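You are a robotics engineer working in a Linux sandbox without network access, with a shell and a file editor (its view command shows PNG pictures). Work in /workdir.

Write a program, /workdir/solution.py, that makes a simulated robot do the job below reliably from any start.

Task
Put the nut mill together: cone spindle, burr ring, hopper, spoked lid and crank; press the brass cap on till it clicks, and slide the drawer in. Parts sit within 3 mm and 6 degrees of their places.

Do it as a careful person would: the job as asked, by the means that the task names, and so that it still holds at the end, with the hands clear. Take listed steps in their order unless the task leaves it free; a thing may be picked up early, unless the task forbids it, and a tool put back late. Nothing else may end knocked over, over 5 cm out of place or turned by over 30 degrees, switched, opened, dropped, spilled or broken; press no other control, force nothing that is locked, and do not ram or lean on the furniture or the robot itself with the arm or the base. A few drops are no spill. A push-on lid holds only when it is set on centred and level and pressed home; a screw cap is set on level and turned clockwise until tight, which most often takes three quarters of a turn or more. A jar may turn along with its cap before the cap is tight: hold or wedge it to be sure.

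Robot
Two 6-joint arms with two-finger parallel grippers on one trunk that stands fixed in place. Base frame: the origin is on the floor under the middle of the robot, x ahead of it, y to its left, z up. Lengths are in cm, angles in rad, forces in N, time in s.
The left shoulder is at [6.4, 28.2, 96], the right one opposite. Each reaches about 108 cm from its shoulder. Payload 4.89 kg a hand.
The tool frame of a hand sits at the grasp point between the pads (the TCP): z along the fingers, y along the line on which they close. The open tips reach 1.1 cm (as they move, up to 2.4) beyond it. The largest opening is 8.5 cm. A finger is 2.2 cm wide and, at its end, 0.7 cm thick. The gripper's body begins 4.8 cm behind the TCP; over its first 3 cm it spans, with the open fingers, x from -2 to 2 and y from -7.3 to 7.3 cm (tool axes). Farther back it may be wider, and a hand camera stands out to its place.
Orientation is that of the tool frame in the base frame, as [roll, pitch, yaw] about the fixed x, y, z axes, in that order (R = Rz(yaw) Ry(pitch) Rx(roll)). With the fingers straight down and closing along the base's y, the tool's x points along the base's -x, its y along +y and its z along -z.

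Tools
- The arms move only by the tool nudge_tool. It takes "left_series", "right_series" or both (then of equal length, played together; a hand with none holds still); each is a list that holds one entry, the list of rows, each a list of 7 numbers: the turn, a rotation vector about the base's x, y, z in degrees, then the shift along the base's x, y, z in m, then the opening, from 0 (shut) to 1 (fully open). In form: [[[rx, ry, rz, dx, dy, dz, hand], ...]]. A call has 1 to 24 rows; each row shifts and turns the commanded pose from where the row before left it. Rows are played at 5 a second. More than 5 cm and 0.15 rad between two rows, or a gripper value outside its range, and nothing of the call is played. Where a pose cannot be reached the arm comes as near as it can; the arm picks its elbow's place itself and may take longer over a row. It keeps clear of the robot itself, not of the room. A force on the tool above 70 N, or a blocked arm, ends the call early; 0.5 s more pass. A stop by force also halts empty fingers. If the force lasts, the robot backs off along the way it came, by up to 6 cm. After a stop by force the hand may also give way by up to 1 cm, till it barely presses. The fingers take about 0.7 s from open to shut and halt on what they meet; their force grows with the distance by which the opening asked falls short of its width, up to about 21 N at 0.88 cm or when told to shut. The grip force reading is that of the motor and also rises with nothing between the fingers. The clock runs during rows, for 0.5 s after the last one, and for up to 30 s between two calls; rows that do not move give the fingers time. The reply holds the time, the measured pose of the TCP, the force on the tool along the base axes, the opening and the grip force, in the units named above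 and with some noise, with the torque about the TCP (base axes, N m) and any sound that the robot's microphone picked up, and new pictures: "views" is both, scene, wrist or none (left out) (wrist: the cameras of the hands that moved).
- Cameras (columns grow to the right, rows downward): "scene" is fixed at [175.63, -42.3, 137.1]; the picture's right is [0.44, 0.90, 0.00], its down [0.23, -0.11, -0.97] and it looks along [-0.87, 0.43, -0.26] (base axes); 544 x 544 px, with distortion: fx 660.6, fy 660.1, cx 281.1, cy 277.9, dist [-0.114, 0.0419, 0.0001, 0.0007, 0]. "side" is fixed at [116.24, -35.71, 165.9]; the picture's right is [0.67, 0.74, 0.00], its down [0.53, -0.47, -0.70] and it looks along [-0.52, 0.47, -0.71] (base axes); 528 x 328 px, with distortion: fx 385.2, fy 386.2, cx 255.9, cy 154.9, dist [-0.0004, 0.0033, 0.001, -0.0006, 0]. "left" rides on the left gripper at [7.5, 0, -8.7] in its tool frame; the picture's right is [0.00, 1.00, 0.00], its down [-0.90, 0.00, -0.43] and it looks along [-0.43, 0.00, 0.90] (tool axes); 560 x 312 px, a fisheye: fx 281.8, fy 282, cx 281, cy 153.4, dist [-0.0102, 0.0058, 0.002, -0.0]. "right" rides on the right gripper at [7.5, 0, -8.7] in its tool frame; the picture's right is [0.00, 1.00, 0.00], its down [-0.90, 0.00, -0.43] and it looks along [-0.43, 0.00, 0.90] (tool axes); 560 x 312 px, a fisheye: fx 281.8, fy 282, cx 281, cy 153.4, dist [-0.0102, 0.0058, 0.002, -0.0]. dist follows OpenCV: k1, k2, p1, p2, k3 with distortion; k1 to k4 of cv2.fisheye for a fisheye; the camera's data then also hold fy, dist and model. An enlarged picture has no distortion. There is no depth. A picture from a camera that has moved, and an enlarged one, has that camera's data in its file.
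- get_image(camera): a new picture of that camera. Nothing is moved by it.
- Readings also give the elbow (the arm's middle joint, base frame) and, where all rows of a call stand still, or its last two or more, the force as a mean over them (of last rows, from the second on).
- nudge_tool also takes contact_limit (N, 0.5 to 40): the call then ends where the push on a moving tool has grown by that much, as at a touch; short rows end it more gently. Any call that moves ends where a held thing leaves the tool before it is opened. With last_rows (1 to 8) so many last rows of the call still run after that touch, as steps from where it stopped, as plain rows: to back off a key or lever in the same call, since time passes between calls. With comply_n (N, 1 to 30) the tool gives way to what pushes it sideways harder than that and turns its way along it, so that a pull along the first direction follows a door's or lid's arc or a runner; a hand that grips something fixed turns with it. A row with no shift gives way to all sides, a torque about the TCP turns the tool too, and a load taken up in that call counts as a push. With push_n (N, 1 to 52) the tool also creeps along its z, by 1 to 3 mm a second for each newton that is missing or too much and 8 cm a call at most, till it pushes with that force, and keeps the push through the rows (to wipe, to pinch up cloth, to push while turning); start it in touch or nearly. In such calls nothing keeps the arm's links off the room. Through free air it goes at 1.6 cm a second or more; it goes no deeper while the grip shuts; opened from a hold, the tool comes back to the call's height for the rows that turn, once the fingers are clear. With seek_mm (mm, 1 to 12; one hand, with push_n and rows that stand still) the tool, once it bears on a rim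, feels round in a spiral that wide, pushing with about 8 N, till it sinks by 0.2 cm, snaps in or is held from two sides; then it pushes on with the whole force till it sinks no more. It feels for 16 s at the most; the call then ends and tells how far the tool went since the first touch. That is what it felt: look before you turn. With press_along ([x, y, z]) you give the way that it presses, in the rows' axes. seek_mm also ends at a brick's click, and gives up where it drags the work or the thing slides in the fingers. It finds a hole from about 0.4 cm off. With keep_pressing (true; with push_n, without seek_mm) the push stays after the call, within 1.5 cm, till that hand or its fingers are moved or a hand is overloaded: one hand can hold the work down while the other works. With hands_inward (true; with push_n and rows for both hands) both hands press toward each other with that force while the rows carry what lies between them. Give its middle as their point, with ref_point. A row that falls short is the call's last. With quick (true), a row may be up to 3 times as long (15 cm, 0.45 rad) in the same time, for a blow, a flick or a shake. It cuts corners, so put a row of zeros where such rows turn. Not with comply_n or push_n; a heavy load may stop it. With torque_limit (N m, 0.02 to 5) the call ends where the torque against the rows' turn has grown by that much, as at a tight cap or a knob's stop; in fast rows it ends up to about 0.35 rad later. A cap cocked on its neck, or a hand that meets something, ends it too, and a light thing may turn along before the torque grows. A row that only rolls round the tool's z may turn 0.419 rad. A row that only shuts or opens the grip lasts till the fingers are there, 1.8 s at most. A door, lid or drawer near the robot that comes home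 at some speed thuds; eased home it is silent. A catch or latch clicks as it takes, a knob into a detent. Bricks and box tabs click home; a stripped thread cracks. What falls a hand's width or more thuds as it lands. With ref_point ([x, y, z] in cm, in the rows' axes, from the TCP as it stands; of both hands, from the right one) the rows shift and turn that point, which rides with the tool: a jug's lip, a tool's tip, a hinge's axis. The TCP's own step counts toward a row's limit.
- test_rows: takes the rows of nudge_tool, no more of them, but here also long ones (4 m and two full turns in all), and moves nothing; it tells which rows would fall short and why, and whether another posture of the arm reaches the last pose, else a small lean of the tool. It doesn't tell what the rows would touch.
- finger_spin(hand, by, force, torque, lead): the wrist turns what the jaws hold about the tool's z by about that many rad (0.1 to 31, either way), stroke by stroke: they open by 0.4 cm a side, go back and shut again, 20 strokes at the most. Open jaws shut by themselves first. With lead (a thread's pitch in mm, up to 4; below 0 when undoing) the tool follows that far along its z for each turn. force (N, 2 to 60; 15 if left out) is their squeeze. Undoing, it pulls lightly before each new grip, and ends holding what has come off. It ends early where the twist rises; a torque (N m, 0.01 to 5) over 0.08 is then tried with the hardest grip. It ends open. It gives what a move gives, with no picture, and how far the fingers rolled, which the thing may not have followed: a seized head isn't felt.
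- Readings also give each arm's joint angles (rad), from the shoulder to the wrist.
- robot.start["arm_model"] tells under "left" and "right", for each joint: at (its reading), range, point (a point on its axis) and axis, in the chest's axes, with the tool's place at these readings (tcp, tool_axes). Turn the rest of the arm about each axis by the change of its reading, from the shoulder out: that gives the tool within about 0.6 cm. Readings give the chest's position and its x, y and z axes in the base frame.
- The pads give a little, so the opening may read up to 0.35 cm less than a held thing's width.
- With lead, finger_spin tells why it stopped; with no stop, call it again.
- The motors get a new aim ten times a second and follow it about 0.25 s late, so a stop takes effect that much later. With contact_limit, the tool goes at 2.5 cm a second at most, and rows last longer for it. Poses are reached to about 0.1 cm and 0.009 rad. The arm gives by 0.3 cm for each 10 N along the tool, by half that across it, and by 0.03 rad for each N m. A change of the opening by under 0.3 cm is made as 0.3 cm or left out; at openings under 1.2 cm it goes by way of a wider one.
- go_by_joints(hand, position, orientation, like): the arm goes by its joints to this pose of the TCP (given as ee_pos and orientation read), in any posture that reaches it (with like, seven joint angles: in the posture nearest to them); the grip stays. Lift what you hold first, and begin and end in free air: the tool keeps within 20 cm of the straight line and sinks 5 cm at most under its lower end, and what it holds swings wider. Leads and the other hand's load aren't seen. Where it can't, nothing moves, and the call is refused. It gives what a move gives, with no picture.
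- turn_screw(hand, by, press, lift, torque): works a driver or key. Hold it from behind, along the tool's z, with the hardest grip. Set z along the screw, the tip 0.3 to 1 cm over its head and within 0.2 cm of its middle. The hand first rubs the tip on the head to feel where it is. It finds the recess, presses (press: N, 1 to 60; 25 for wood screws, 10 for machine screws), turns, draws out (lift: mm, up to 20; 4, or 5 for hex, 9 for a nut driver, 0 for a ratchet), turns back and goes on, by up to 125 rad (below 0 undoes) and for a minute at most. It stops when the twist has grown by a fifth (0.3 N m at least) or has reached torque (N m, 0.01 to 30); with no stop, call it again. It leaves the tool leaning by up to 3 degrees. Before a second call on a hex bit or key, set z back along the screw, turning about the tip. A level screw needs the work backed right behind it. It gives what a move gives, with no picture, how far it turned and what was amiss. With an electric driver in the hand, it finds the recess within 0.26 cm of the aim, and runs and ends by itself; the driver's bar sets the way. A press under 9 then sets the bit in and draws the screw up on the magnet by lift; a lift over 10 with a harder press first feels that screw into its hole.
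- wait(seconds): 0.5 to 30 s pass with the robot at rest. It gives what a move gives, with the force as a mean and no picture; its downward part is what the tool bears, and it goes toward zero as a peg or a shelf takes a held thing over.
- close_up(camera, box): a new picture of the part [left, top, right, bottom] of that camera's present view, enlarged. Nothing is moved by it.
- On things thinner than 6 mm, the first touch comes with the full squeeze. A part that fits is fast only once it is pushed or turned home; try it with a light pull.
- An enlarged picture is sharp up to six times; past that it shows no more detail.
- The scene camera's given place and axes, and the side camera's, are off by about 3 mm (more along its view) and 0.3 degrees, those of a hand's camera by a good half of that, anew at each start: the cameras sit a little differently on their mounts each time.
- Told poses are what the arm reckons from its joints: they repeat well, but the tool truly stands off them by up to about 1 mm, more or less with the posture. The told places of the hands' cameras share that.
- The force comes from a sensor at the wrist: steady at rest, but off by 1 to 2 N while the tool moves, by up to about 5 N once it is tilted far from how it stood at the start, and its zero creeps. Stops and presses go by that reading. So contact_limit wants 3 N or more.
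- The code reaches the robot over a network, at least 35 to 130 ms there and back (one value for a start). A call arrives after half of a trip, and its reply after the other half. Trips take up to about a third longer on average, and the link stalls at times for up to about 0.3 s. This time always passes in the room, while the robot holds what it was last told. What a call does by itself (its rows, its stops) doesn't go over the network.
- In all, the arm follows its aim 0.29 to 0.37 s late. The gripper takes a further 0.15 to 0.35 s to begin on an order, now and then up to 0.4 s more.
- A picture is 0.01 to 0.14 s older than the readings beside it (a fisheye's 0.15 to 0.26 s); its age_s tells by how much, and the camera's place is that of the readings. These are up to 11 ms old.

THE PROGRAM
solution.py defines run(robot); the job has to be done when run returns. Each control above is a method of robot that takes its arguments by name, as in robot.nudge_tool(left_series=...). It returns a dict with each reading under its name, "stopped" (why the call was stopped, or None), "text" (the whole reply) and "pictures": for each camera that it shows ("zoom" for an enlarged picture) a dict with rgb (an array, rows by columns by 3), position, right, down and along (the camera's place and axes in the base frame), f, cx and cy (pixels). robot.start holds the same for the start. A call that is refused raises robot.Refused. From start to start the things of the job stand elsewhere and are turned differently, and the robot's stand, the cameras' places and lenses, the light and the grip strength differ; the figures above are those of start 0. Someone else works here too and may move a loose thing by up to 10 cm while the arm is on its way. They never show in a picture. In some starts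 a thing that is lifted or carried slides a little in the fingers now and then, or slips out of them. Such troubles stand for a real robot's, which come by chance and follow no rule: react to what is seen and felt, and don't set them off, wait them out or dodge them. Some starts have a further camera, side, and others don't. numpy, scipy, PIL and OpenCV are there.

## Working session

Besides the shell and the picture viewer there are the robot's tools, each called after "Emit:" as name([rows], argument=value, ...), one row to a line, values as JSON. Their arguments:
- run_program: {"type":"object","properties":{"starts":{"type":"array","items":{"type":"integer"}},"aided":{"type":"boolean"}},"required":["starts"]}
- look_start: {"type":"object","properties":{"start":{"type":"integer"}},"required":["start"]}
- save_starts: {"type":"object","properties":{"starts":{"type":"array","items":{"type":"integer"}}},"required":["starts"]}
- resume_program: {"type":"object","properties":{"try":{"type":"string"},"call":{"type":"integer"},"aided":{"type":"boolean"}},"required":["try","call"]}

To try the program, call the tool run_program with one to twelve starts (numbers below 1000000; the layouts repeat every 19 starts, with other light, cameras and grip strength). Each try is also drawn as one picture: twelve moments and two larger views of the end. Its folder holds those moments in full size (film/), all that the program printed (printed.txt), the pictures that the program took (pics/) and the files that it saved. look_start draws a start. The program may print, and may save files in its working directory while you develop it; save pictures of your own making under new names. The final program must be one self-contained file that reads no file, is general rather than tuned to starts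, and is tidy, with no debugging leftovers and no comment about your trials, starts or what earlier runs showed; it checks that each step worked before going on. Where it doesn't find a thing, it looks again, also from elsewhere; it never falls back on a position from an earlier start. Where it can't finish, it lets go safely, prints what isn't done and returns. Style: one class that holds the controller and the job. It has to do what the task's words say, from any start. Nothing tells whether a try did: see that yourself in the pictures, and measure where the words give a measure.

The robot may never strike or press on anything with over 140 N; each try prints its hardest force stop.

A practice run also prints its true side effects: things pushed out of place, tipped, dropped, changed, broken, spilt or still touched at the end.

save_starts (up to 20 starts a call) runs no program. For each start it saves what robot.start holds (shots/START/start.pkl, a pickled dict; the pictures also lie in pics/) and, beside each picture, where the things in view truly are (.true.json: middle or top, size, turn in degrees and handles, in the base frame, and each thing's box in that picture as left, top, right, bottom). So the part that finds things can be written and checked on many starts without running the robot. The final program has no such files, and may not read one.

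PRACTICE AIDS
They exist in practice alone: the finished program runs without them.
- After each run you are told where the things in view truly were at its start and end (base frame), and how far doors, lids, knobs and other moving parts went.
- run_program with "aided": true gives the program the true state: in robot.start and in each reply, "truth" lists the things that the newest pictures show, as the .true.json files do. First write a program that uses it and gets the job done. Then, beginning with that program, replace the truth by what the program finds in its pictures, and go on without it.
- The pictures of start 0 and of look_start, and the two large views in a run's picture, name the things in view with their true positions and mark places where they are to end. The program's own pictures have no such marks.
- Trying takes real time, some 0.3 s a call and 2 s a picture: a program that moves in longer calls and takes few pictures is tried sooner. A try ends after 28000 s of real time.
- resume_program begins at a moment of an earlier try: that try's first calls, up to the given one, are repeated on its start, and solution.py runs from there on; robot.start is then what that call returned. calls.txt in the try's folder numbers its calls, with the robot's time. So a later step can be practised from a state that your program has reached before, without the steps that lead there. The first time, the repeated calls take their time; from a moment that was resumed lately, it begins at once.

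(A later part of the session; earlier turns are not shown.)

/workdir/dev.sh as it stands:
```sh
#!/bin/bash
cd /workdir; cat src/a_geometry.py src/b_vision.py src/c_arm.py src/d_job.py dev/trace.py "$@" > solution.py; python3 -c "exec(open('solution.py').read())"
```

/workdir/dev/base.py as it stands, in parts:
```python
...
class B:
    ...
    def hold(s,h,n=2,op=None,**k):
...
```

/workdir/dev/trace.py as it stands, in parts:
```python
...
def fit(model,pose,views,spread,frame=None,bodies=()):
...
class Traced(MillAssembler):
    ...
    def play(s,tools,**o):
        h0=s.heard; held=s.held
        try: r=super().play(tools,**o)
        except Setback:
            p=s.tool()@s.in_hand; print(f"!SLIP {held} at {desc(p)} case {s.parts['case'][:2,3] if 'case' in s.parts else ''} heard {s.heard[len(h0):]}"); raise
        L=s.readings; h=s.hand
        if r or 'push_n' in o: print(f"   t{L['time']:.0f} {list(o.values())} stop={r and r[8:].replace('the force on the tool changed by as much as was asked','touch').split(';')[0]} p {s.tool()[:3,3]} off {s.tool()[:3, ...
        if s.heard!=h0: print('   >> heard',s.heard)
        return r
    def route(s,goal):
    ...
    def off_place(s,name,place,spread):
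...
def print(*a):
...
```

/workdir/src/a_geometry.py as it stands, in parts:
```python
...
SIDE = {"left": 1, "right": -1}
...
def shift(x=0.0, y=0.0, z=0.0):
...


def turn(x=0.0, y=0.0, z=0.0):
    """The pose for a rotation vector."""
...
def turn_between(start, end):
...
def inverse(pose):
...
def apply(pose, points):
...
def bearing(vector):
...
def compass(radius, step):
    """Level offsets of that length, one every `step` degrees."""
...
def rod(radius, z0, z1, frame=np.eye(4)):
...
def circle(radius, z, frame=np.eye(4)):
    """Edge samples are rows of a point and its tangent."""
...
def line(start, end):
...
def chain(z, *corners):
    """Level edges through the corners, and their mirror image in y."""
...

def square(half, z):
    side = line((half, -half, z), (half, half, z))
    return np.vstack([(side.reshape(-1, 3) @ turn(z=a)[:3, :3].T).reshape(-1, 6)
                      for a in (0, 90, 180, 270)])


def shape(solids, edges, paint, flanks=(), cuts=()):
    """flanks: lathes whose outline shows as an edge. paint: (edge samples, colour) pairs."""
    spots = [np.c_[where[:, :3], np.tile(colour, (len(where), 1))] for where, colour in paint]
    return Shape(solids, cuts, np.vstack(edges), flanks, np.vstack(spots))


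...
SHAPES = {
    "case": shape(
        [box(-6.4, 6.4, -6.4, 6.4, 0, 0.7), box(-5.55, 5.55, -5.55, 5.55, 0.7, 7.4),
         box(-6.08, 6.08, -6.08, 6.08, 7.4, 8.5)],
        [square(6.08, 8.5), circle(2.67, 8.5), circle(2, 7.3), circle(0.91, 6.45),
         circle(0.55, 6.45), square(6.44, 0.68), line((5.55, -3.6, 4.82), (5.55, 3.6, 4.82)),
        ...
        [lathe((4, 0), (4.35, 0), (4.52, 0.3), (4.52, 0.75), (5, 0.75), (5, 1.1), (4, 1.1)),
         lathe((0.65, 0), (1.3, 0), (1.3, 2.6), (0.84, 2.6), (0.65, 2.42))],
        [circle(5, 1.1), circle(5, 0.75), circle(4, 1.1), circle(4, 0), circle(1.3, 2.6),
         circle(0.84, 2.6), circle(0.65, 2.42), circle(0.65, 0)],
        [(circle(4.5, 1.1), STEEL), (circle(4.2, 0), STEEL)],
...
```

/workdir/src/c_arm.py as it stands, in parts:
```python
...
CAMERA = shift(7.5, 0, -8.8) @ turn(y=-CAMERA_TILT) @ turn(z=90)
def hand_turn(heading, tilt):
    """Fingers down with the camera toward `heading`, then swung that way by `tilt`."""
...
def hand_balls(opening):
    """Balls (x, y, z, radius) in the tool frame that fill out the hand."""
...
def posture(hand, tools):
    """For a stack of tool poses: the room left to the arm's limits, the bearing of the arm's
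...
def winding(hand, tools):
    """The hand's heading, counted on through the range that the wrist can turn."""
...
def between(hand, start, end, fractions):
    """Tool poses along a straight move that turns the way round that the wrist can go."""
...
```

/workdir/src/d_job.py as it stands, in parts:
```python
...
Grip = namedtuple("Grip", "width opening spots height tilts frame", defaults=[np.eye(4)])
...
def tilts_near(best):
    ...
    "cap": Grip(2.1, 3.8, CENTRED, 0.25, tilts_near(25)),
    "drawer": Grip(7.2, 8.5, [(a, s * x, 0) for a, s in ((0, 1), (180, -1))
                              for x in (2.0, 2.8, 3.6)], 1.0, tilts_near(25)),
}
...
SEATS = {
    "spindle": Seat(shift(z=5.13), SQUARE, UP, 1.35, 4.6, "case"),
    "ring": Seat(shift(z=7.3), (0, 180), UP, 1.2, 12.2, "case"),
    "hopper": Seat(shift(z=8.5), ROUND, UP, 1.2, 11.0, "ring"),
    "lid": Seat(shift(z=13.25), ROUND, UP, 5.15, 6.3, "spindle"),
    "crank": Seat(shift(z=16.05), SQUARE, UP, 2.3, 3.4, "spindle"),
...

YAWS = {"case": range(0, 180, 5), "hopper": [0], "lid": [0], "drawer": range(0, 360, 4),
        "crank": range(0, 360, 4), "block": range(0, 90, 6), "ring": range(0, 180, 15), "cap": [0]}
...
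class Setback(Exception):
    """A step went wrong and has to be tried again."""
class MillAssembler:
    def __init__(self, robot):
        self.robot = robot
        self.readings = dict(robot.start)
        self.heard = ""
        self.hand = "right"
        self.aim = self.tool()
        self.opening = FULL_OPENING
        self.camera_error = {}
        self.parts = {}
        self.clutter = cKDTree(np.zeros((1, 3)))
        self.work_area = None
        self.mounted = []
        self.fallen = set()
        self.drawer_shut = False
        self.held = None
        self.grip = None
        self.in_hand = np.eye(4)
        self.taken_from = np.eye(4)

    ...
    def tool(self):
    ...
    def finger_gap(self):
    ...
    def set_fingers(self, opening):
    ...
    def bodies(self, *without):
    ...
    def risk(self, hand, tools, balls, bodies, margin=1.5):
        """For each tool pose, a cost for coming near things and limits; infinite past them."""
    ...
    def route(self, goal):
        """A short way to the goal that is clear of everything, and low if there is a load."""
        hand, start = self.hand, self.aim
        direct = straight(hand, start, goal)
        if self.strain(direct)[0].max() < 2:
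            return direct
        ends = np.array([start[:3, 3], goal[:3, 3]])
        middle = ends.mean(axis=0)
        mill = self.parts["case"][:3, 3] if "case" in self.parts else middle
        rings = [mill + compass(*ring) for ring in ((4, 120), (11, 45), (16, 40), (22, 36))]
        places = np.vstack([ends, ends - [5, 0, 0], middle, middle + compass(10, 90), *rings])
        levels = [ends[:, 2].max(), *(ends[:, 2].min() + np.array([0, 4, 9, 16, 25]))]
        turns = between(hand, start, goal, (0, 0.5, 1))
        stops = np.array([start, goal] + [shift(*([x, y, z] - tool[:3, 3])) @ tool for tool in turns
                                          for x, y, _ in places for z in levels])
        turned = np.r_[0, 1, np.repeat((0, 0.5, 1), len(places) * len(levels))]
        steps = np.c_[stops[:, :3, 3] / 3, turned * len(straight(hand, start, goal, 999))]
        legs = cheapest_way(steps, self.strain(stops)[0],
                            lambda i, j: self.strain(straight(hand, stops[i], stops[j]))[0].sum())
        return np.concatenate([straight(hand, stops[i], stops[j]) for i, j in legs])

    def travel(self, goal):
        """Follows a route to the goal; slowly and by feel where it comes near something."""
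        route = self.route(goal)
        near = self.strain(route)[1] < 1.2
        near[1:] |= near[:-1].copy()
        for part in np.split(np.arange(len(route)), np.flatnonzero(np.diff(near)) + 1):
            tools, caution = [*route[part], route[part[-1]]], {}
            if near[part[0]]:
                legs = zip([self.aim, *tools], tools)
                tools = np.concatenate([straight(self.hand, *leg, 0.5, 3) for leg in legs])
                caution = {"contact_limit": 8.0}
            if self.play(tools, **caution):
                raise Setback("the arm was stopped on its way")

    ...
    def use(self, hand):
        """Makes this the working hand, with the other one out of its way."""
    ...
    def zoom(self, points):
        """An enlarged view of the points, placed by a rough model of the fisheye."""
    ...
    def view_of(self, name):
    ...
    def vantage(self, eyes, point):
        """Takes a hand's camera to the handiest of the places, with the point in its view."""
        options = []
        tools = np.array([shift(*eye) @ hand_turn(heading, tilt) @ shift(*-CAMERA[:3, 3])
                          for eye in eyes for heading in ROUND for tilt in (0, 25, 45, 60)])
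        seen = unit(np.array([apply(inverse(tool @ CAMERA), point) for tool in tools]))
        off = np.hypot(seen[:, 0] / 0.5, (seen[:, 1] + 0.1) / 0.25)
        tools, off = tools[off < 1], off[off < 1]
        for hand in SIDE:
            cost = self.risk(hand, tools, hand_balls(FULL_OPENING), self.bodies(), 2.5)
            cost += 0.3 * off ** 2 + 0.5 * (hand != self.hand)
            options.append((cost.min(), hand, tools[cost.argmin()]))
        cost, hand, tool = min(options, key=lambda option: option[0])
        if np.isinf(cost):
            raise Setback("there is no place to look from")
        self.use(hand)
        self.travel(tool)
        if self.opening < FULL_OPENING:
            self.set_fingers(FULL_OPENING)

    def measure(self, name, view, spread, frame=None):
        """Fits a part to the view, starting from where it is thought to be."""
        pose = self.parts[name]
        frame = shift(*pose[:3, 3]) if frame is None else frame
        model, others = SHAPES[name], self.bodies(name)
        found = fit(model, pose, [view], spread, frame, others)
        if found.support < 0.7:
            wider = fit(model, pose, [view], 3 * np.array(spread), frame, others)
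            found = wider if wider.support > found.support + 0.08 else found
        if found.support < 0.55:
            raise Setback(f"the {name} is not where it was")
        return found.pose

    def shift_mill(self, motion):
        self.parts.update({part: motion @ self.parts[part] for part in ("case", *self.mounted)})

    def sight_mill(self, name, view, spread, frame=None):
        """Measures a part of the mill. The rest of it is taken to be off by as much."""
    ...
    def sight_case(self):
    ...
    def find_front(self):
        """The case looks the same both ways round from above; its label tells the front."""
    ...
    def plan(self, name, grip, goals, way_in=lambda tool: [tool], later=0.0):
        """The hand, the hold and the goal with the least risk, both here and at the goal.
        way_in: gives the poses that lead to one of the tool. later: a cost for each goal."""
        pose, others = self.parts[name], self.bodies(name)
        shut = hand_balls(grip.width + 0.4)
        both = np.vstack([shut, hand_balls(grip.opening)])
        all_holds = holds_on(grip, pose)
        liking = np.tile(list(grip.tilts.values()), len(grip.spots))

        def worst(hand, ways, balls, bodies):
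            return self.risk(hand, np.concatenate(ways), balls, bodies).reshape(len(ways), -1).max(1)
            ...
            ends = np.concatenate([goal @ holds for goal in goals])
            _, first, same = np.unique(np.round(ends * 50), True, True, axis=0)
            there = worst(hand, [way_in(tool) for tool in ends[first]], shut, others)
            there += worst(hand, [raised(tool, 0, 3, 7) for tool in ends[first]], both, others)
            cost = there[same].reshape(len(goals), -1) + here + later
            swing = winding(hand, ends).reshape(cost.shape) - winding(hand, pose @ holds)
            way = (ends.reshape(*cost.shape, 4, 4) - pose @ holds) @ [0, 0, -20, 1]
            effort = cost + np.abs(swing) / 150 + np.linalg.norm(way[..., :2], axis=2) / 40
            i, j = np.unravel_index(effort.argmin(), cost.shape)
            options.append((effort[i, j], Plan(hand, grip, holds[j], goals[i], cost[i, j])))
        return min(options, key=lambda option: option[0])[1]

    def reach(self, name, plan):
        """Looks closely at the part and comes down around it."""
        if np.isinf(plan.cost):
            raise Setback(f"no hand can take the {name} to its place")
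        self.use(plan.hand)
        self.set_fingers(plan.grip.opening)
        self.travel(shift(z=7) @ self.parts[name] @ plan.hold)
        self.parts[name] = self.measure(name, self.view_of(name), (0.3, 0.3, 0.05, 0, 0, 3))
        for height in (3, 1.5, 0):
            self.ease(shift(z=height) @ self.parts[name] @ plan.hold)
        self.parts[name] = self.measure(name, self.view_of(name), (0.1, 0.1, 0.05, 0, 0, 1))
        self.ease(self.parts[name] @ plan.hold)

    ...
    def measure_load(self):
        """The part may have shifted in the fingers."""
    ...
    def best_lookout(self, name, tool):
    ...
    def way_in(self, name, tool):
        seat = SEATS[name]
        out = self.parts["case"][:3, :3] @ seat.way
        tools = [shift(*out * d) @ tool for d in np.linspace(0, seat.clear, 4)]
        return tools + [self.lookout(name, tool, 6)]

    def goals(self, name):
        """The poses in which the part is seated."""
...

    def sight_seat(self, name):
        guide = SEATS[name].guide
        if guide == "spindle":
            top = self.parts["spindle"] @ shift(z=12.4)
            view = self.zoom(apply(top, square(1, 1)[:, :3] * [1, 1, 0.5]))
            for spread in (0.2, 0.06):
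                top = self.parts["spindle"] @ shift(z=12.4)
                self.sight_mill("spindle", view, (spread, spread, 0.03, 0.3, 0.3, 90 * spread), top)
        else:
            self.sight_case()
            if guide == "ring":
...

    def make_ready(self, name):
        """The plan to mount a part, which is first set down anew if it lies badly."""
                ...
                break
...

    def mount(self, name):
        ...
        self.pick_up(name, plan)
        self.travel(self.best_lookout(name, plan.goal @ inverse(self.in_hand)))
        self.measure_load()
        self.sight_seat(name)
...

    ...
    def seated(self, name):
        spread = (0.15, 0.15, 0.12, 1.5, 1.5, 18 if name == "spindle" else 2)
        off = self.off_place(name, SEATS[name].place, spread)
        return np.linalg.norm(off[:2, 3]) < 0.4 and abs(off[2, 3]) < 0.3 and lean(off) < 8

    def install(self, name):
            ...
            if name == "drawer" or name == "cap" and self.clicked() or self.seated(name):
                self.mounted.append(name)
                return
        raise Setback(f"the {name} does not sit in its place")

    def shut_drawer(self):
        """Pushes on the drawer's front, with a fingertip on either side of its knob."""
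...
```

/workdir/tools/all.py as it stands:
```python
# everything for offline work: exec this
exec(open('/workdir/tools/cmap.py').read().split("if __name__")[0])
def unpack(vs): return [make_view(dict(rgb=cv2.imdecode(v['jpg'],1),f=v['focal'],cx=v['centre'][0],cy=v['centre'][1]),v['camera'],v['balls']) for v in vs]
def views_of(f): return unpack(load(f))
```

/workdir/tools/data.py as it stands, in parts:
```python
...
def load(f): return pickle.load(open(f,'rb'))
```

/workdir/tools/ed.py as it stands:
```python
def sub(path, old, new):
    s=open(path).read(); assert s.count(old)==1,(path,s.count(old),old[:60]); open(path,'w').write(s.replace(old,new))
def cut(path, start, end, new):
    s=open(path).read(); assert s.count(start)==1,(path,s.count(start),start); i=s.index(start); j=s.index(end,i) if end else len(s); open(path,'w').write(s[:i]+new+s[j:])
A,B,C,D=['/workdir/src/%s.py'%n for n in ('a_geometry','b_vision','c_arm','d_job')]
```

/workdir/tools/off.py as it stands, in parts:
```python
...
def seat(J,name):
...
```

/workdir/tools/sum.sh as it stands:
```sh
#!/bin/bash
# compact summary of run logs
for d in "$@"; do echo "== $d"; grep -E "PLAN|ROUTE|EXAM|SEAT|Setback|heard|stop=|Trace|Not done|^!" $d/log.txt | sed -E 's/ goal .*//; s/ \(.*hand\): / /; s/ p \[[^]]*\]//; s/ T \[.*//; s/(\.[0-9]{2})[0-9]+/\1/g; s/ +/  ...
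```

```bash
cd /workdir && python3 - <<'EOF'
exec(open('/workdir/tools/ed.py').read())
cut(A,"def square(half, z):","def shape(",'''def around(edges, step):
    """The edges, repeated every `step` degrees about z."""
    return np.vstack([(edges.reshape(-1, 3) @ turn(z=a)[:3, :3].T).reshape(-1, 6)
                      for a in range(0, 360, step)])


def square(half, z):
    return around(line((half, -half, z), (half, half, z)), 90)


''')
sub(A,"(0.84, 2.6), (0.65, 2.42))],\n","(0.84, 2.6), (0.65, 2.42)),\n         *(rod(0.45, 1.2, 4.1, turn(z=a) @ shift(z=0.42) @ turn(y=90)) for a in (0, 120, 240))],\n")
sub(A,"circle(0.65, 2.42), circle(0.65, 0)],","circle(0.65, 2.42), circle(0.65, 0),\n         around(chain(0.85, (1.3, 0.41), (4, 0.41)), 120)],")
sub(D,'"lid": [0],','"lid": range(0, 120, 6),')
sub(D,"""Grip(7.2, 8.5, [(a, s * x, 0) for a, s in ((0, 1), (180, -1))
                              for x in (2.0, 2.8, 3.6)], 1.0, tilts_near(25)),""","""Grip(7.2, 8.5, [(180, -x, 0) for x in (2.0, 2.8, 3.6)], 1.0, tilts_near(25)),""")
cut(D,"    def measure(self, name, view, spread, frame=None):","    def shift_mill(",'''    def measure(self, name, view, spread, frame=None):
        """Fits a part to the view, starting from where it is thought to be. A loose part that
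        does not fit well there is looked for farther off."""
        pose, model, others = self.parts[name], SHAPES[name], self.bodies(name)
        frame = shift(*pose[:3, 3]) if frame is None else frame
        found = fit(model, pose, [view], spread, frame, others)
        if found.support < 0.7 and name not in self.mounted:
            wider = fit(model, pose, [view], 3 * np.array(spread), frame, others)
            found = wider if wider.support > max(found.support + 0.08, 0.7) else found
        if found.support < 0.55:
            raise Setback(f"the {name} is not where it was")
        return found.pose

''')
cut(D,"    def sight_seat(self, name):","    def make_ready(",'''    def sight_spindle(self):
        """Measures the spindle's top, which has some play and may have turned."""
        view = self.zoom(apply(self.parts["spindle"] @ shift(z=12.9), compass(1.4, 45)))
        for spread in (0.2, 0.06):
            top = self.parts["spindle"] @ shift(z=12.4)
            self.sight_mill("spindle", view, (spread, spread, 0.03, 0.3, 0.3, 90 * spread), top)

    def line_up(self, name, goal):
        """Holds the load next to its seat and measures both. Returns the pose that seats it."""
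        guide = SEATS[name].guide
        for _ in range(3):
            self.travel(self.best_lookout(name, goal @ inverse(self.in_hand)))
            self.measure_load()
            if guide == "spindle":
                self.sight_spindle()
            else:
                self.sight_case()
            if guide == "ring":
                self.sight_mill("ring", self.view_of("ring"), (0.06, 0.06, 0.02, 0, 0, 1))
            balls, others, options = hand_balls(self.finger_gap()), self.bodies(name), []
            for pose in self.goals(name):
                way = np.array(self.way_in(name, pose @ inverse(self.in_hand))[:-1])
                swing = np.linalg.norm(turn_between(self.parts[name], pose))
                options.append((self.risk(self.hand, way, balls, others).max() + swing / 10, swing, pose))
            cost, swing, goal = min(options, key=lambda option: option[0])
            if np.isfinite(cost) and swing < 12:
                return goal
        raise Setback(f"the {name} cannot be lined up with its seat")

''')
cut(D,"        self.travel(self.best_lookout(name, plan.goal @ inverse(self.in_hand)))\n","        out = self.parts[\"case\"][:3, :3] @ seat.way\n        self.heard","        goal = self.line_up(name, plan.goal)\n")
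sub(D,"""        spread = (0.15, 0.15, 0.12, 1.5, 1.5, 18 if name == "spindle" else 2)
        off = self.off_place(name, SEATS[name].place, spread)
""","""        off = self.off_place(name, SEATS[name].place, (0.15, 0.15, 0.12, 1.5, 1.5, 2))
""")
sub(D,"""                self.mounted.append(name)
                return
""","""                self.mounted.append(name)
                if name == "lid":
                    self.sight_spindle()
                return
""")
T='/workdir/dev/trace.py'
sub(T,"        if s.heard!=h0:","        if r and 'short' in r: print('!SHORT',L['text'][:300].replace('\\n',' '),L[h+'_joint angles'],'aim',tools[-1][:3,3],'head',bearing(s.tool()[:3,1])+90,'tilt',np.degrees(np.arcsin(s.tool()[2,0])))\n        if s.heard!=h0:")
EOF
cat > /tmp/t5.py <<'EOF'
exec(open("/workdir/tools/all.py").read())
for i in (7,16):
    J=job(i,f'/workdir/runs/017_start{i}/stock1.pkl'); J.hand='right'; J.readings['right_opening']=8.5
    J.aim=load(f'/workdir/runs/017_start{i}/survey1.pkl')[-1]['camera']; v=J.aim
    J.aim=shift(*v[:3,3])@hand_turn(30,35)@shift(*-CAMERA[:3,3])
    def trav(g):
        r=J.route(g); room,sw,_=posture(J.hand,r); print(J.hand,'goal',g[:3,3]); print(np.c_[r[:,:3,3],winding(J.hand,r),np.degrees(np.arcsin(r[:,2,0])),room,sw][::3]); raise KeyError
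    J.travel=trav; J.park=lambda:None
    try: J.find_front()
    except KeyError: pass
print(J.robot.start['arm_model']['right'])
EOF
timeout 500 python3 /tmp/t5.py | cut -c1-900
```

```text
right goal [ 66.8   15.25 103.1 ]
[[ 94.58 -12.46 116.32  30.    35.     2.5    6.78]
 [ 88.86 -11.72 110.98  30.    35.     3.14   7.89]
 [ 81.68  -9.5  107.6   30.    35.     2.36  10.61]
 [ 74.5   -7.28 104.23  30.    35.     1.44  13.89]
 [ 72.11  -6.55 103.1   43.75  36.04   5.85  12.04]
 [ 72.11  -6.55 103.1   64.38  37.6   13.59   8.2 ]
 [ 72.11  -6.55 103.1   85.    39.17   9.2    5.95]
 [ 72.11  -6.55 103.1  105.62  40.73   8.31   5.51]
 [ 72.11  -6.55 103.1  126.25  42.29   6.29   6.65]
 [ 72.11  -6.55 103.1  146.88  43.85  -0.14   9.02]
 [ 72.11  -6.55 103.1  167.5   45.42  -5.25  12.25]
 [ 72.11  -6.55 103.1  188.12  46.98  -8.6   16.02]
 [ 72.11  -6.55 103.1  208.75  48.54  -9.93  20.04]
 [ 72.11  -6.55 103.1  229.38  50.1   -9.05  24.03]
 [ 72.11  -6.55 103.1  250.    51.67  -5.83  27.72]
 [ 72.11  -6.55 103.1  270.62  53.23  -0.17  30.77]
 [ 72.11  -6.55 103.1  291.25  54.79   1.98  32.77]
 [ 72.11  -6.55 103.1  311.88  56.35   1.08  33.19]
 [ 72.11  -6.55 103.1  332.5   57.92   4.99  31.38]
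 [ 72.11  -6.55 103.1  353.12  59.48   3.23  26.8 ]
 [ 71.72  -1.25 103.1  360.    60.     2.27  29.52]
 [ 69.64   6.94 103.1  360.    60.     3.88  37.  ]
 [ 66.8   15.25 103.1  360.    60.     5.61  44.08]]
right goal [ 75.66  16.31 103.1 ]
[[ 95.   -12.4  116.2   30.    35.     2.18   6.79]
 [ 92.   -12.4  109.38  30.    35.     3.38   7.06]
 [ 86.98  -8.8  105.5   30.    35.     2.42  10.38]
 [ 80.95  -3.4  103.1   30.    35.     0.92  15.74]
 [ 80.26  -2.9  103.1   50.62  36.56   7.79  12.34]
 [ 79.57  -2.4  103.1   71.25  38.13  12.3    9.78]
 [ 78.89  -1.9  103.1   91.87  39.69   8.63   8.6 ]
 [ 78.2   -1.4  103.1  112.5   41.25   4.29   8.92]
 [ 77.51  -0.9  103.1  133.13  42.81  -2.18  10.58]
 [ 76.82  -0.4  103.1  153.75  44.38  -8.03  13.31]
 [ 76.14   0.1  103.1  174.38  45.94 -12.49  16.8 ]
 [ 75.45   0.6  103.1  195.    47.5  -15.19  20.77]
 [ 74.76   1.1  103.1  215.62  49.06 -15.9   24.98]
 [ 74.07   1.6  103.1  236.25  50.63 -14.45  29.17]
 [ 73.39   2.1  103.1  256.88  52.19 -10.74  33.08]
 [ 72.7    2.6  103.1  277.5   53.75  -4.67  36.4 ]
 [ 72.01   3.1  103.1  298.12  55.31   1.67  38.76]
 [ 71.32   3.59 103.1  318.75  56.88   0.92  39.68]
 [ 70.64   4.09 103.1  339.37  58.44   4.71  38.61]
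 [ 69.95   4.59 103.1  360.    60.     3.45  35.1 ]
 [ 73.38  11.62 103.1  360.    60.     4.17  38.23]]
{'at': [0.53913, -0.06877, 0.0, 1.43379, 1.36589, 1.57062, 0.53931], 'range': [[-2.96706, 2.96706], [-1.65806, 1.95477], [0.0, 0.0], [0.03491, 2.86234], [-1.15192, 4.76475], [-2.96706, 2.96706], [-3.05433, 3.05433]], 'point': [[6.0, -42.0, 0.0], [-1.08, -30.16, 0.0], [-1.08, -30.16, 0.0], [3.14, -42.9, 42.4], [36.07, -23.2, 50.41], [29.55, -12.3, 50.41], [38.14, -7.16, 40.42]], 'axis': [[0.0, 0.0, 1.0], [-0.5134, 0.8582, 0.0], [0.0, 0.0, 0.0], [-0.5134, 0.8582, 0.0], [0.5134, -0.8582, 0.0], [-0.8582, -0.5134, -0.0009], [0.0006, 0.0006, -1.0]], 'slides': [False, False, False, False, False, False, False], 'tcp': [38.15, -7.15, 26.21], 'tool_axes': [[-1.0, 0.0002, -0.0006], [0.0002, 1.0, 0.0006], [0.0006, 0.0006, -1.0]]}
```

```bash
cd /workdir && python3 - <<'EOF'
exec(open('/workdir/tools/ed.py').read())
sub(D,"""        places = np.vstack([ends, ends - [5, 0, 0], middle, middle + compass(10, 90), *rings])
""","""        places = np.vstack([ends, ends - [5, 0, 0], middle, middle + compass(10, 90), *rings,
                            (56, 25 * SIDE[hand], 0)])
""")
sub(D,"""        turns = between(hand, start, goal, (0, 0.5, 1))
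""","""        turns = between(hand, start, goal, (0, 0.5, 1))
        if not self.held and np.ptp(winding(hand, turns)) > 90:
            turns[1] = hand_turn(winding(hand, turns)[1], 0)
""")
sub(D,"""        route = self.route(goal)
        near =""","""        route = self.route(goal)
        if posture(self.hand, route)[0][2:].min(initial=0) < -1:
            raise Setback("there is no way within the arm's reach")
        near =""")
sub(D,"""            cost += 0.3 * off ** 2 + 0.5 * (hand != self.hand)
""","""            swing = winding(hand, tools) - winding(hand, self.aim[None])
            cost += 0.3 * off ** 2 + (np.abs(swing) / 150 if hand == self.hand else 1.5)
""")
sub(D,"""            i, j = np.unravel_index(effort.argmin(), cost.shape)
""","""            for heading in self.tried.get((name, hand), []):
                effort += 2 * np.exp(-((winding(hand, pose @ holds) - heading) / 40) ** 2)
            i, j = np.unravel_index(effort.argmin(), cost.shape)
""")
sub(D,"""        self.use(plan.hand)
        self.set_fingers(plan.grip.opening)
""","""        self.use(plan.hand)
        heading = winding(plan.hand, self.parts[name] @ plan.hold[None])[0]
        self.tried.setdefault((name, plan.hand), []).append(heading)
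        self.set_fingers(plan.grip.opening)
""")
sub(D,"        self.fallen = set()\n","        self.fallen = set()\n        self.tried = {}\n")
sub(D,"""        way_in: gives the poses""","""        Ways that were tried before are liked less.
        way_in: gives the poses""")
EOF
timeout 500 python3 /tmp/t5.py | grep -v "'at'" | cut -c1-200; ./dev.sh; rm -f log.txt
```

```text
left goal [ 66.4   11.26 103.1 ]
[[ 53.7   26.88 120.76 173.69   2.31  17.87  -2.14]
 [ 55.22  25.01 118.64 154.64   9.23  15.47  -5.63]
 [ 56.75  23.13 116.53 135.6   16.15  13.54 -10.17]
 [ 58.27  21.26 114.41 116.56  23.08  12.73 -15.19]
 [ 59.8   19.38 112.29  97.51  30.    13.59 -20.17]
 [ 61.32  17.51 110.17  78.47  36.92  10.59 -24.6 ]
 [ 62.84  15.63 108.05  59.43  43.85   6.32 -27.95]
 [ 64.37  13.76 105.93  40.39  50.77   4.9  -29.54]
 [ 65.89  11.88 103.81  21.35  57.69   7.82 -28.63]]
right goal [ 74.11  14.68 103.1 ]
[[ 94.31 -10.32 117.29  32.31  36.92   2.36   7.78]
 [ 89.26  -4.07 113.75  39.23  42.69   4.14  11.14]
 [ 84.21   2.18 110.2   46.15  48.46   4.35  14.73]
 [ 79.16   8.43 106.65  53.08  54.23   4.3   18.55]
 [ 74.11  14.68 103.1   60.    60.     3.97  22.62]]
```

Emit:
run_program(starts=[2,7,16,5])

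```text
start 2: the program ran to its end; ended at 1081 s after 514 calls; force stops 0; side effects: none; picture: runs/018_start2/film.png
truly, at the start (base frame, cm): nut mill case middle [76.1, 8.0, 94.2], turned -74.0 degrees; cone spindle middle [84.2, 21.7, 97.1], turned -89.0 degrees; burr ring middle [63.0, -1.8, 91.2], turned -87.0 degrees; hopper middle [83.9, -9.5, 92.7], turned -81.0 degrees; spoked lid middle [69.1, -23.5, 91.3], turned 138.0 degrees; crank middle [91.4, 29.1, 92.0], turned 180.0 degrees; mill drawer middle [70.9, 27.0, 92.2], turned -87.0 degrees; brass cap middle [93.4, 18.1, 90.9], turned 118.0 degrees
truly, at the end (base frame, cm): nut mill case middle [76.2, 8.0, 94.2], turned -74.0 degrees; cone spindle middle [76.3, 8.1, 101.7], turned -72.0 degrees; burr ring middle [76.3, 8.0, 98.5], turned -74.0 degrees; hopper middle [76.3, 8.1, 101.2], turned -78.0 degrees; spoked lid middle [76.3, 8.2, 104.6], turned 138.0 degrees; crank middle [75.1, 12.3, 107.7], turned 108.0 degrees; mill drawer middle [73.8, 7.3, 93.2], turned -74.0 degrees; brass cap middle [76.3, 8.3, 108.3], turned 120.0 degrees
truly, parts that move: kitchen scale tare button slides from 0 (shut) to 2 (open) mm: -0 at the start, -0 to -0 on the way, -0 at the end
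t608 Setback: the drawer does not shut.
t741 Setback: the drawer is not where it was.
t938 Setback: the drawer does not shut.
t1069 Setback: the drawer is not where it was.
t1081 Not done: shutting the drawer

start 7: the program ran to its end; ended at 741 s after 329 calls; force stops 0; side effects: none; picture: runs/018_start7/film.png
truly, at the start (base frame, cm): nut mill case middle [78.9, 14.5, 94.2], turned -93.0 degrees; cone spindle middle [79.6, 31.3, 97.1], turned -127.0 degrees; burr ring middle [65.6, 5.6, 91.2], turned -63.0 degrees; hopper middle [78.6, -1.9, 92.7], turned -156.0 degrees; spoked lid middle [65.4, -15.7, 91.3], turned 100.0 degrees; crank middle [90.5, 18.8, 92.0], turned -88.0 degrees; mill drawer middle [64.5, 19.3, 92.2], turned -9.0 degrees; brass cap middle [76.5, 38.9, 90.9], turned -51.0 degrees; spindle block middle [79.6, 31.3, 90.9], turned -127.0 degrees
truly, at the end (base frame, cm): nut mill case middle [78.9, 14.5, 94.2], turned -93.0 degrees; cone spindle middle [78.9, 14.5, 101.7], turned -90.0 degrees; burr ring middle [78.9, 14.5, 98.5], turned -93.0 degrees; hopper middle [78.8, 14.5, 101.2], turned -144.0 degrees; spoked lid middle [78.9, 14.5, 104.6], turned 102.0 degrees; crank middle [78.9, 10.2, 107.8], turned -90.0 degrees; mill drawer middle [76.4, 14.6, 93.2], turned -93.0 degrees; brass cap middle [78.9, 14.4, 108.3], turned -51.0 degrees
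truly, parts that move: kitchen scale tare button slides from 0 (shut) to 2 (open) mm: -0 at the start, -0 to -0 on the way, -0 at the end
t504 !SLIP drawer at [69.88 -8.54 92.92] yaw 39.4 lean 0.1 case [78.82 14.24] heard 
t504 Setback: the drawer slipped out of the fingers.

start 16: the program ran to its end; ended at 922 s after 327 calls; force stops 0; side effects: none; picture: runs/018_start16/film.png
truly, at the start (base frame, cm): nut mill case middle [87.7, 17.7, 94.2], turned -86.0 degrees; cone spindle middle [93.7, 33.4, 97.1], turned -111.0 degrees; burr ring middle [72.0, 10.5, 91.2], turned 97.0 degrees; hopper middle [89.1, 2.0, 92.7], turned -93.0 degrees; spoked lid middle [75.4, -9.6, 91.3], turned -157.0 degrees; crank middle [73.5, 52.0, 92.0], turned -124.0 degrees; mill drawer middle [78.4, 37.4, 92.2], turned -72.0 degrees; brass cap middle [72.6, 20.7, 90.9], turned 49.0 degrees
truly, at the end (base frame, cm): nut mill case middle [87.7, 17.7, 94.2], turned -86.0 degrees; cone spindle middle [87.8, 17.7, 101.7], turned -91.0 degrees; burr ring middle [72.0, 10.2, 91.2], turned 96.0 degrees; hopper middle [89.1, 2.0, 92.7], turned -93.0 degrees; spoked lid middle [75.4, -9.6, 91.3], turned -157.0 degrees; crank middle [73.5, 52.0, 92.0], turned -124.0 degrees; mill drawer middle [78.4, 37.4, 92.2], turned -72.0 degrees; brass cap middle [72.6, 20.7, 90.9], turned 49.0 degrees
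truly, parts that move: kitchen scale tare button slides from 0 (shut) to 2 (open) mm: -0 at the start, -0 to -0 on the way, -0 at the end
t205 !SLIP ring at [72.01 10.49 93.02] yaw 7.3 lean 0.1 case [87.71 17.49] heard 
t205 Setback: the ring slipped out of the fingers.
t466 Setback: the ring is not to be seen.
t757 Setback: there is no place to look from.
t913 Setback: there is no place to look from.
t922 Not done: mounting the ring, mounting the hopper, mounting the lid, mounting the crank, mounting the cap, mounting the drawer, shutting the drawer

start 5: the program ran to its end; ended at 886 s after 364 calls; force stops 0; side effects: none; picture: runs/018_start5/film.png
truly, at the start (base frame, cm): nut mill case middle [69.3, 6.2, 94.2], turned -98.0 degrees; cone spindle middle [75.8, 24.8, 97.1], turned -116.0 degrees; burr ring middle [55.6, -4.4, 91.2], turned -62.0 degrees; hopper middle [74.0, -8.4, 92.7], turned -94.0 degrees; spoked lid middle [59.1, -18.2, 91.3], turned -79.0 degrees; crank middle [64.0, 37.6, 92.0], turned -125.0 degrees; mill drawer middle [61.7, 24.8, 92.2], turned 103.0 degrees; brass cap middle [59.0, 9.2, 90.9], turned -111.0 degrees
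truly, at the end (base frame, cm): nut mill case middle [69.3, 6.2, 94.2], turned -98.0 degrees; cone spindle middle [69.3, 6.2, 101.7], turned -98.0 degrees; burr ring middle [62.9, -6.7, 91.2], turned -50.0 degrees; hopper middle [74.0, -8.4, 92.7], turned -94.0 degrees; spoked lid middle [59.1, -18.2, 91.3], turned -79.0 degrees; crank middle [64.0, 37.6, 92.0], turned -125.0 degrees; mill drawer middle [61.7, 24.8, 92.2], turned 103.0 degrees; brass cap middle [59.0, 9.2, 90.9], turned -111.0 degrees
truly, parts that move: hanging ring turns from -80 (shut) to 80 (open) degrees: -0 at the start, -0 to -0 on the way, -0 at the end; kitchen scale tare button slides from 0 (shut) to 2 (open) mm: -0 at the start, -0 to -0 on the way, -0 at the end
t218 Setback: the ring is not where it was.
t454 Setback: the ring does not go in.
t599 Setback: no hand can take the ring to its place.
t848 Setback: the ring is not to be seen.
t886 Not done: mounting the ring, mounting the hopper, mounting the lid, mounting the crank, mounting the cap, mounting the drawer, shutting the drawer
```

```bash
cd /workdir; tools/sum.sh runs/018_start2 | tail -32 | head -16; tools/sum.sh runs/018_start7 | tail -9; tools/sum.sh runs/018_start16 | tail -n +5 | head -14; tools/sum.sh runs/018_start5 | uniq -w 3 | tail -n +5 | head -30
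```

```text
PLAN cap t416 left head -75->-73 tilt 25->25 cost 3.0
 t449 [4.0] stop=in row 15 touch off [ 0.02 -0.01 0.31] F [1.0, 1.5, -0.3]
 t451 [10, [0, 0, -1]] stop=None off [ 0.02 -0.02 -0.12] F [1.1, 1.5, 9.9]
 >> heard snap
PLAN drawer t459 right head 3->16 tilt 25->25 cost 6.6
PLAN drawer t526 left head 16->16 tilt 35->35 cost 1.1
 t562 [6] stop=in row 24 touch off [-1.53 -0.54 0.01] F [-1.8, 0.2, -1.5]
SEAT drawer [ 0.31 -0.02 -0.01] 0.0
PLAN drawer t567 left head 16->16 tilt 35->35 cost 1.1
 t582 [10] stop=in row 11 touch off [-1.75 -0.5 -0.02] F [-2.6, 0.4, -1.0]
SEAT drawer [ 0.26 -0.01 -0.01] 0.0
PLAN drawer t588 left head 16->16 tilt 35->35 cost 1.1
 t603 [15] stop=in row 13 touch off [-1.67 -0.53 0.03] F [-2.2, 0.4, -1.8]
SEAT drawer [ 0.31 -0.01 -0.02] 0.0
Setback: the drawer does not shut.
PLAN drawer t687 right head 16->16 tilt 35->35 cost 4.9
 >> heard snap
PLAN drawer t467 right head 81->-3 tilt 25->25 cost 4.3
!SLIP drawer at [69.88 -8.54 92.92] yaw 39.4 lean 0.1 case [78.82 14.24] heard 
Setback: the drawer slipped out of the fingers.
EXAM 1 drawer guess [69.2 -7.52 90. ] yaw 16.0 lean 0.0 -> [69.15 -7.34 89.9 ] yaw 15.7 lean 0.1
PLAN drawer t616 right head 196->-3 tilt 25->25 cost 4.8
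PLAN drawer t704 right head -3->-3 tilt 35->35 cost 1.1
 t727 [6] stop=in row 24 touch off [-1.58 -0.03 0.05] F [-1.0, 0.9, 0.3]
SEAT drawer [-0. 0.11 -0.02] 0.0
PLAN ring t178 left head 51->49 tilt 35->35 cost 2.0
!SLIP ring at [72.01 10.49 93.02] yaw 7.3 lean 0.1 case [87.71 17.49] heard 
Setback: the ring slipped out of the fingers.
EXAM 1 ring guess [86.67 10.79 92.55] yaw 6.0 lean 90.0 -> False
EXAM 2 ring guess [89.27 10.99 92.55] yaw 6.0 lean 90.0 -> False
EXAM 3 ring guess [85.93 24.01 92.55] yaw 6.0 lean 90.0 -> False
EXAM 4 ring guess [106. -5.8 92.58] yaw 180.0 lean 90.0 -> False
Setback: the ring is not to be seen.
EXAM 5 ring guess [86.87 10.79 92.55] yaw 6.0 lean 90.0 -> False
EXAM 6 ring guess [89.27 10.99 92.55] yaw 6.0 lean 90.0 -> False
EXAM 7 ring guess [106. -5.8 92.58] yaw 180.0 lean 90.0 -> False
Setback: there is no place to look from.
EXAM 8 ring guess [87.07 10.79 92.55] yaw 6.0 lean 90.0 -> False
Setback: there is no place to look from.
PLAN ring t196 right head 134->97 tilt 35->35 cost 2.0
Setback: the ring is not where it was.
PLAN ring t296 left head 73->37 tilt 35->35 cost 2.1
 t370 [4.0] stop=in row 8 touch off [-0.03 -0.03 1.4 ] F [-0.7, -0.4, -2.2]
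 t405 [4.0] stop=in row 7 touch off [-0.02 0.03 1.52] F [-0.9, 0.0, -2.8]
Setback: the ring does not go in.
 t470 [4.0] stop=in row 20 touch off [0.01 0.01 2.06] F [-1.1, 0.3, -3.7]
EXAM 1 ring guess [ 90. -15.2 92.58] yaw 0.0 lean 90.0 -> [ 90.96 -16.39 92.81] yaw 96.9 lean 90.7
PLAN ring t599 right head 180->180 tilt -84->0 cost inf
Setback: no hand can take the ring to its place.
EXAM 2 ring guess [ 93.2 -27.6 92.58] yaw 90.0 lean 90.0 -> False
Setback: the ring is not to be seen.
Not done: mounting the ring, mounting the hopper, mounting the lid, mounting the crank, mounting the cap, moun
```

```bash
cd /workdir && awk '/PLAN ring t296/,/t380/' runs/018_start5/log.txt | cut -c1-140 | head -12; grep -B3 "SEAT drawer" runs/018_start2/log.txt | head -4 | cut -c1-140;  grep -B6 "SEAT drawer" runs/018_start7/log.txt | cut -c1-140
```

```text
PLAN ring t296 left head 73->37 tilt 35->35 cost 2.1 goal [69.08  6.39 97.3 ] yaw -7.5 lean 0.0
   fit018 ring sup 0.91 [62.89 -6.74 89.99] yaw 25.1 lean 0.0 d [ 0.26 -0.33 -0.01] r [-0.    0.   -2.58]
   fit019 ring sup 0.85 [62.84 -6.74 90.  ] yaw 24.8 lean 0.0 d [-0.04  0.01  0.02] r [-0.    0.   -0.33]
   fit020 ring sup 0.84 [62.89 -6.72 92.97] yaw 24.7 lean 0.2 d [ 0.07  0.   -0.01] r [-0.13 -0.13 -0.07]
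   fit021 ring sup 0.82 [ 62.75   1.55 109.5 ] yaw -7.7 lean 0.2 d [-0.   -0.05  0.03] r [-0.28  0.14 -0.1 ]
   fit022 case sup 0.93 [69.34  6.02 90.08] yaw 172.3 lean 0.0 d [ 0.27 -0.36  0.08] r [ 0.   -0.   -0.15]
   t370 [4.0] stop=in row 8 (left hand): touch p [ 68.8    5.67 102.21] off [-0.03 -0.03  1.4 ] F [-0.7, -0.4, -2.2] T [0.17, -0.34, -0.02] 
   fit023 ring sup 0.90 [69.33  5.98 98.89] yaw -8.1 lean 1.5 d [ 0.03 -0.02 -0.01] r [-1.4  -0.14 -0.39]
   t376 [4.0] stop=in row 7 (left hand): touch p [ 68.84   5.66 102.28] off [0.03 0.03 1.47] F [-0.9, -0.8, -2.7] T [0.23, -0.38, -0.01] op 
   fit024 ring sup 0.87 [69.38  6.09 98.96] yaw -7.6 lean 0.7 d [0.   0.02 0.01] r [ 0.49 -0.22 -0.04]
   t381 [4.0] stop=in row 8 (left hand): touch p [ 68.71   5.63 102.26] off [-0.02 -0.02  1.45] F [-1.0, -0.3, -2.6] T [0.16, -0.39, -0.05] 
   fit025 ring sup 0.87 [69.22  5.98 98.91] yaw -7.5 lean 0.9 d [ 0.01 -0.05 -0.04] r [-0.99 -0.2   0.13]
   t562 [6] stop=in row 24 (left hand): touch p [67.49  5.38 94.64] off [-1.53 -0.54  0.01] F [-1.8, 0.2, -1.5] T [-0.04, -0.2, -0.09] op 3.
   fit061 case sup 0.93 [76.27  7.98 90.05] yaw -163.8 lean 0.0 d [0.22 0.08 0.04] r [ 0.   -0.   -0.18]
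   fit062 drawer sup 0.71 [75.64  7.82 91.04] yaw -163.6 lean 0.0 d [-0.3  -0.06 -0.01] r [ 0.  -0.   0.1]
SEAT drawer [ 0.31 -0.02 -0.01] 0.0
PLAN drawer t704 right head -3->-3 tilt 35->35 cost 1.1 goal [79.7  14.61 91.01] yaw 176.8 lean 0.0
   fit062 drawer sup 0.72 [73.59 14.85 91.  ] yaw 177.7 lean 0.1 d [-0.19  0.05 -0.12] r [-0.   -0.    0.73]
   fit063 drawer sup 0.68 [73.59 14.89 90.88] yaw 177.6 lean 0.1 d [-0.    0.04 -0.12] r [-0.   -0.   -0.01]
   t727 [6] stop=in row 24 (right hand): touch p [69.87 14.89 94.69] off [-1.58 -0.03  0.05] F [-1.0, 0.9, 0.3] T [-0.07, 0.11, -0.09] op 3.
   fit064 case sup 0.81 [78.62 14.68 89.96] yaw 177.0 lean 0.0 d [-0.11  0.02 -0.04] r [-0.   -0.    0.14]
   fit065 drawer sup 0.87 [78.28 14.59 90.95] yaw 177.0 lean 0.0 d [-0.   -0.11 -0.02] r [ 0.   -0.   -0.03]
SEAT drawer [-0.    0.11 -0.02] 0.0
```

```bash
cd /workdir && python3 tools/fv.py runs/018_start5 /tmp/o.png 3 18 21 23 runs/018_start2/fit062.pkl runs/018_start7/fit065.pkl runs/018_start2/fit064.pkl && python3 -c "
import cv2; a=cv2.imread('/tmp/o.png'); cv2.imwrite('/tmp/o.png',cv2.resize(a,None,fx=.8,fy=.8,interpolation=cv2.INTER_AREA))"
```

```text
(no output)
```

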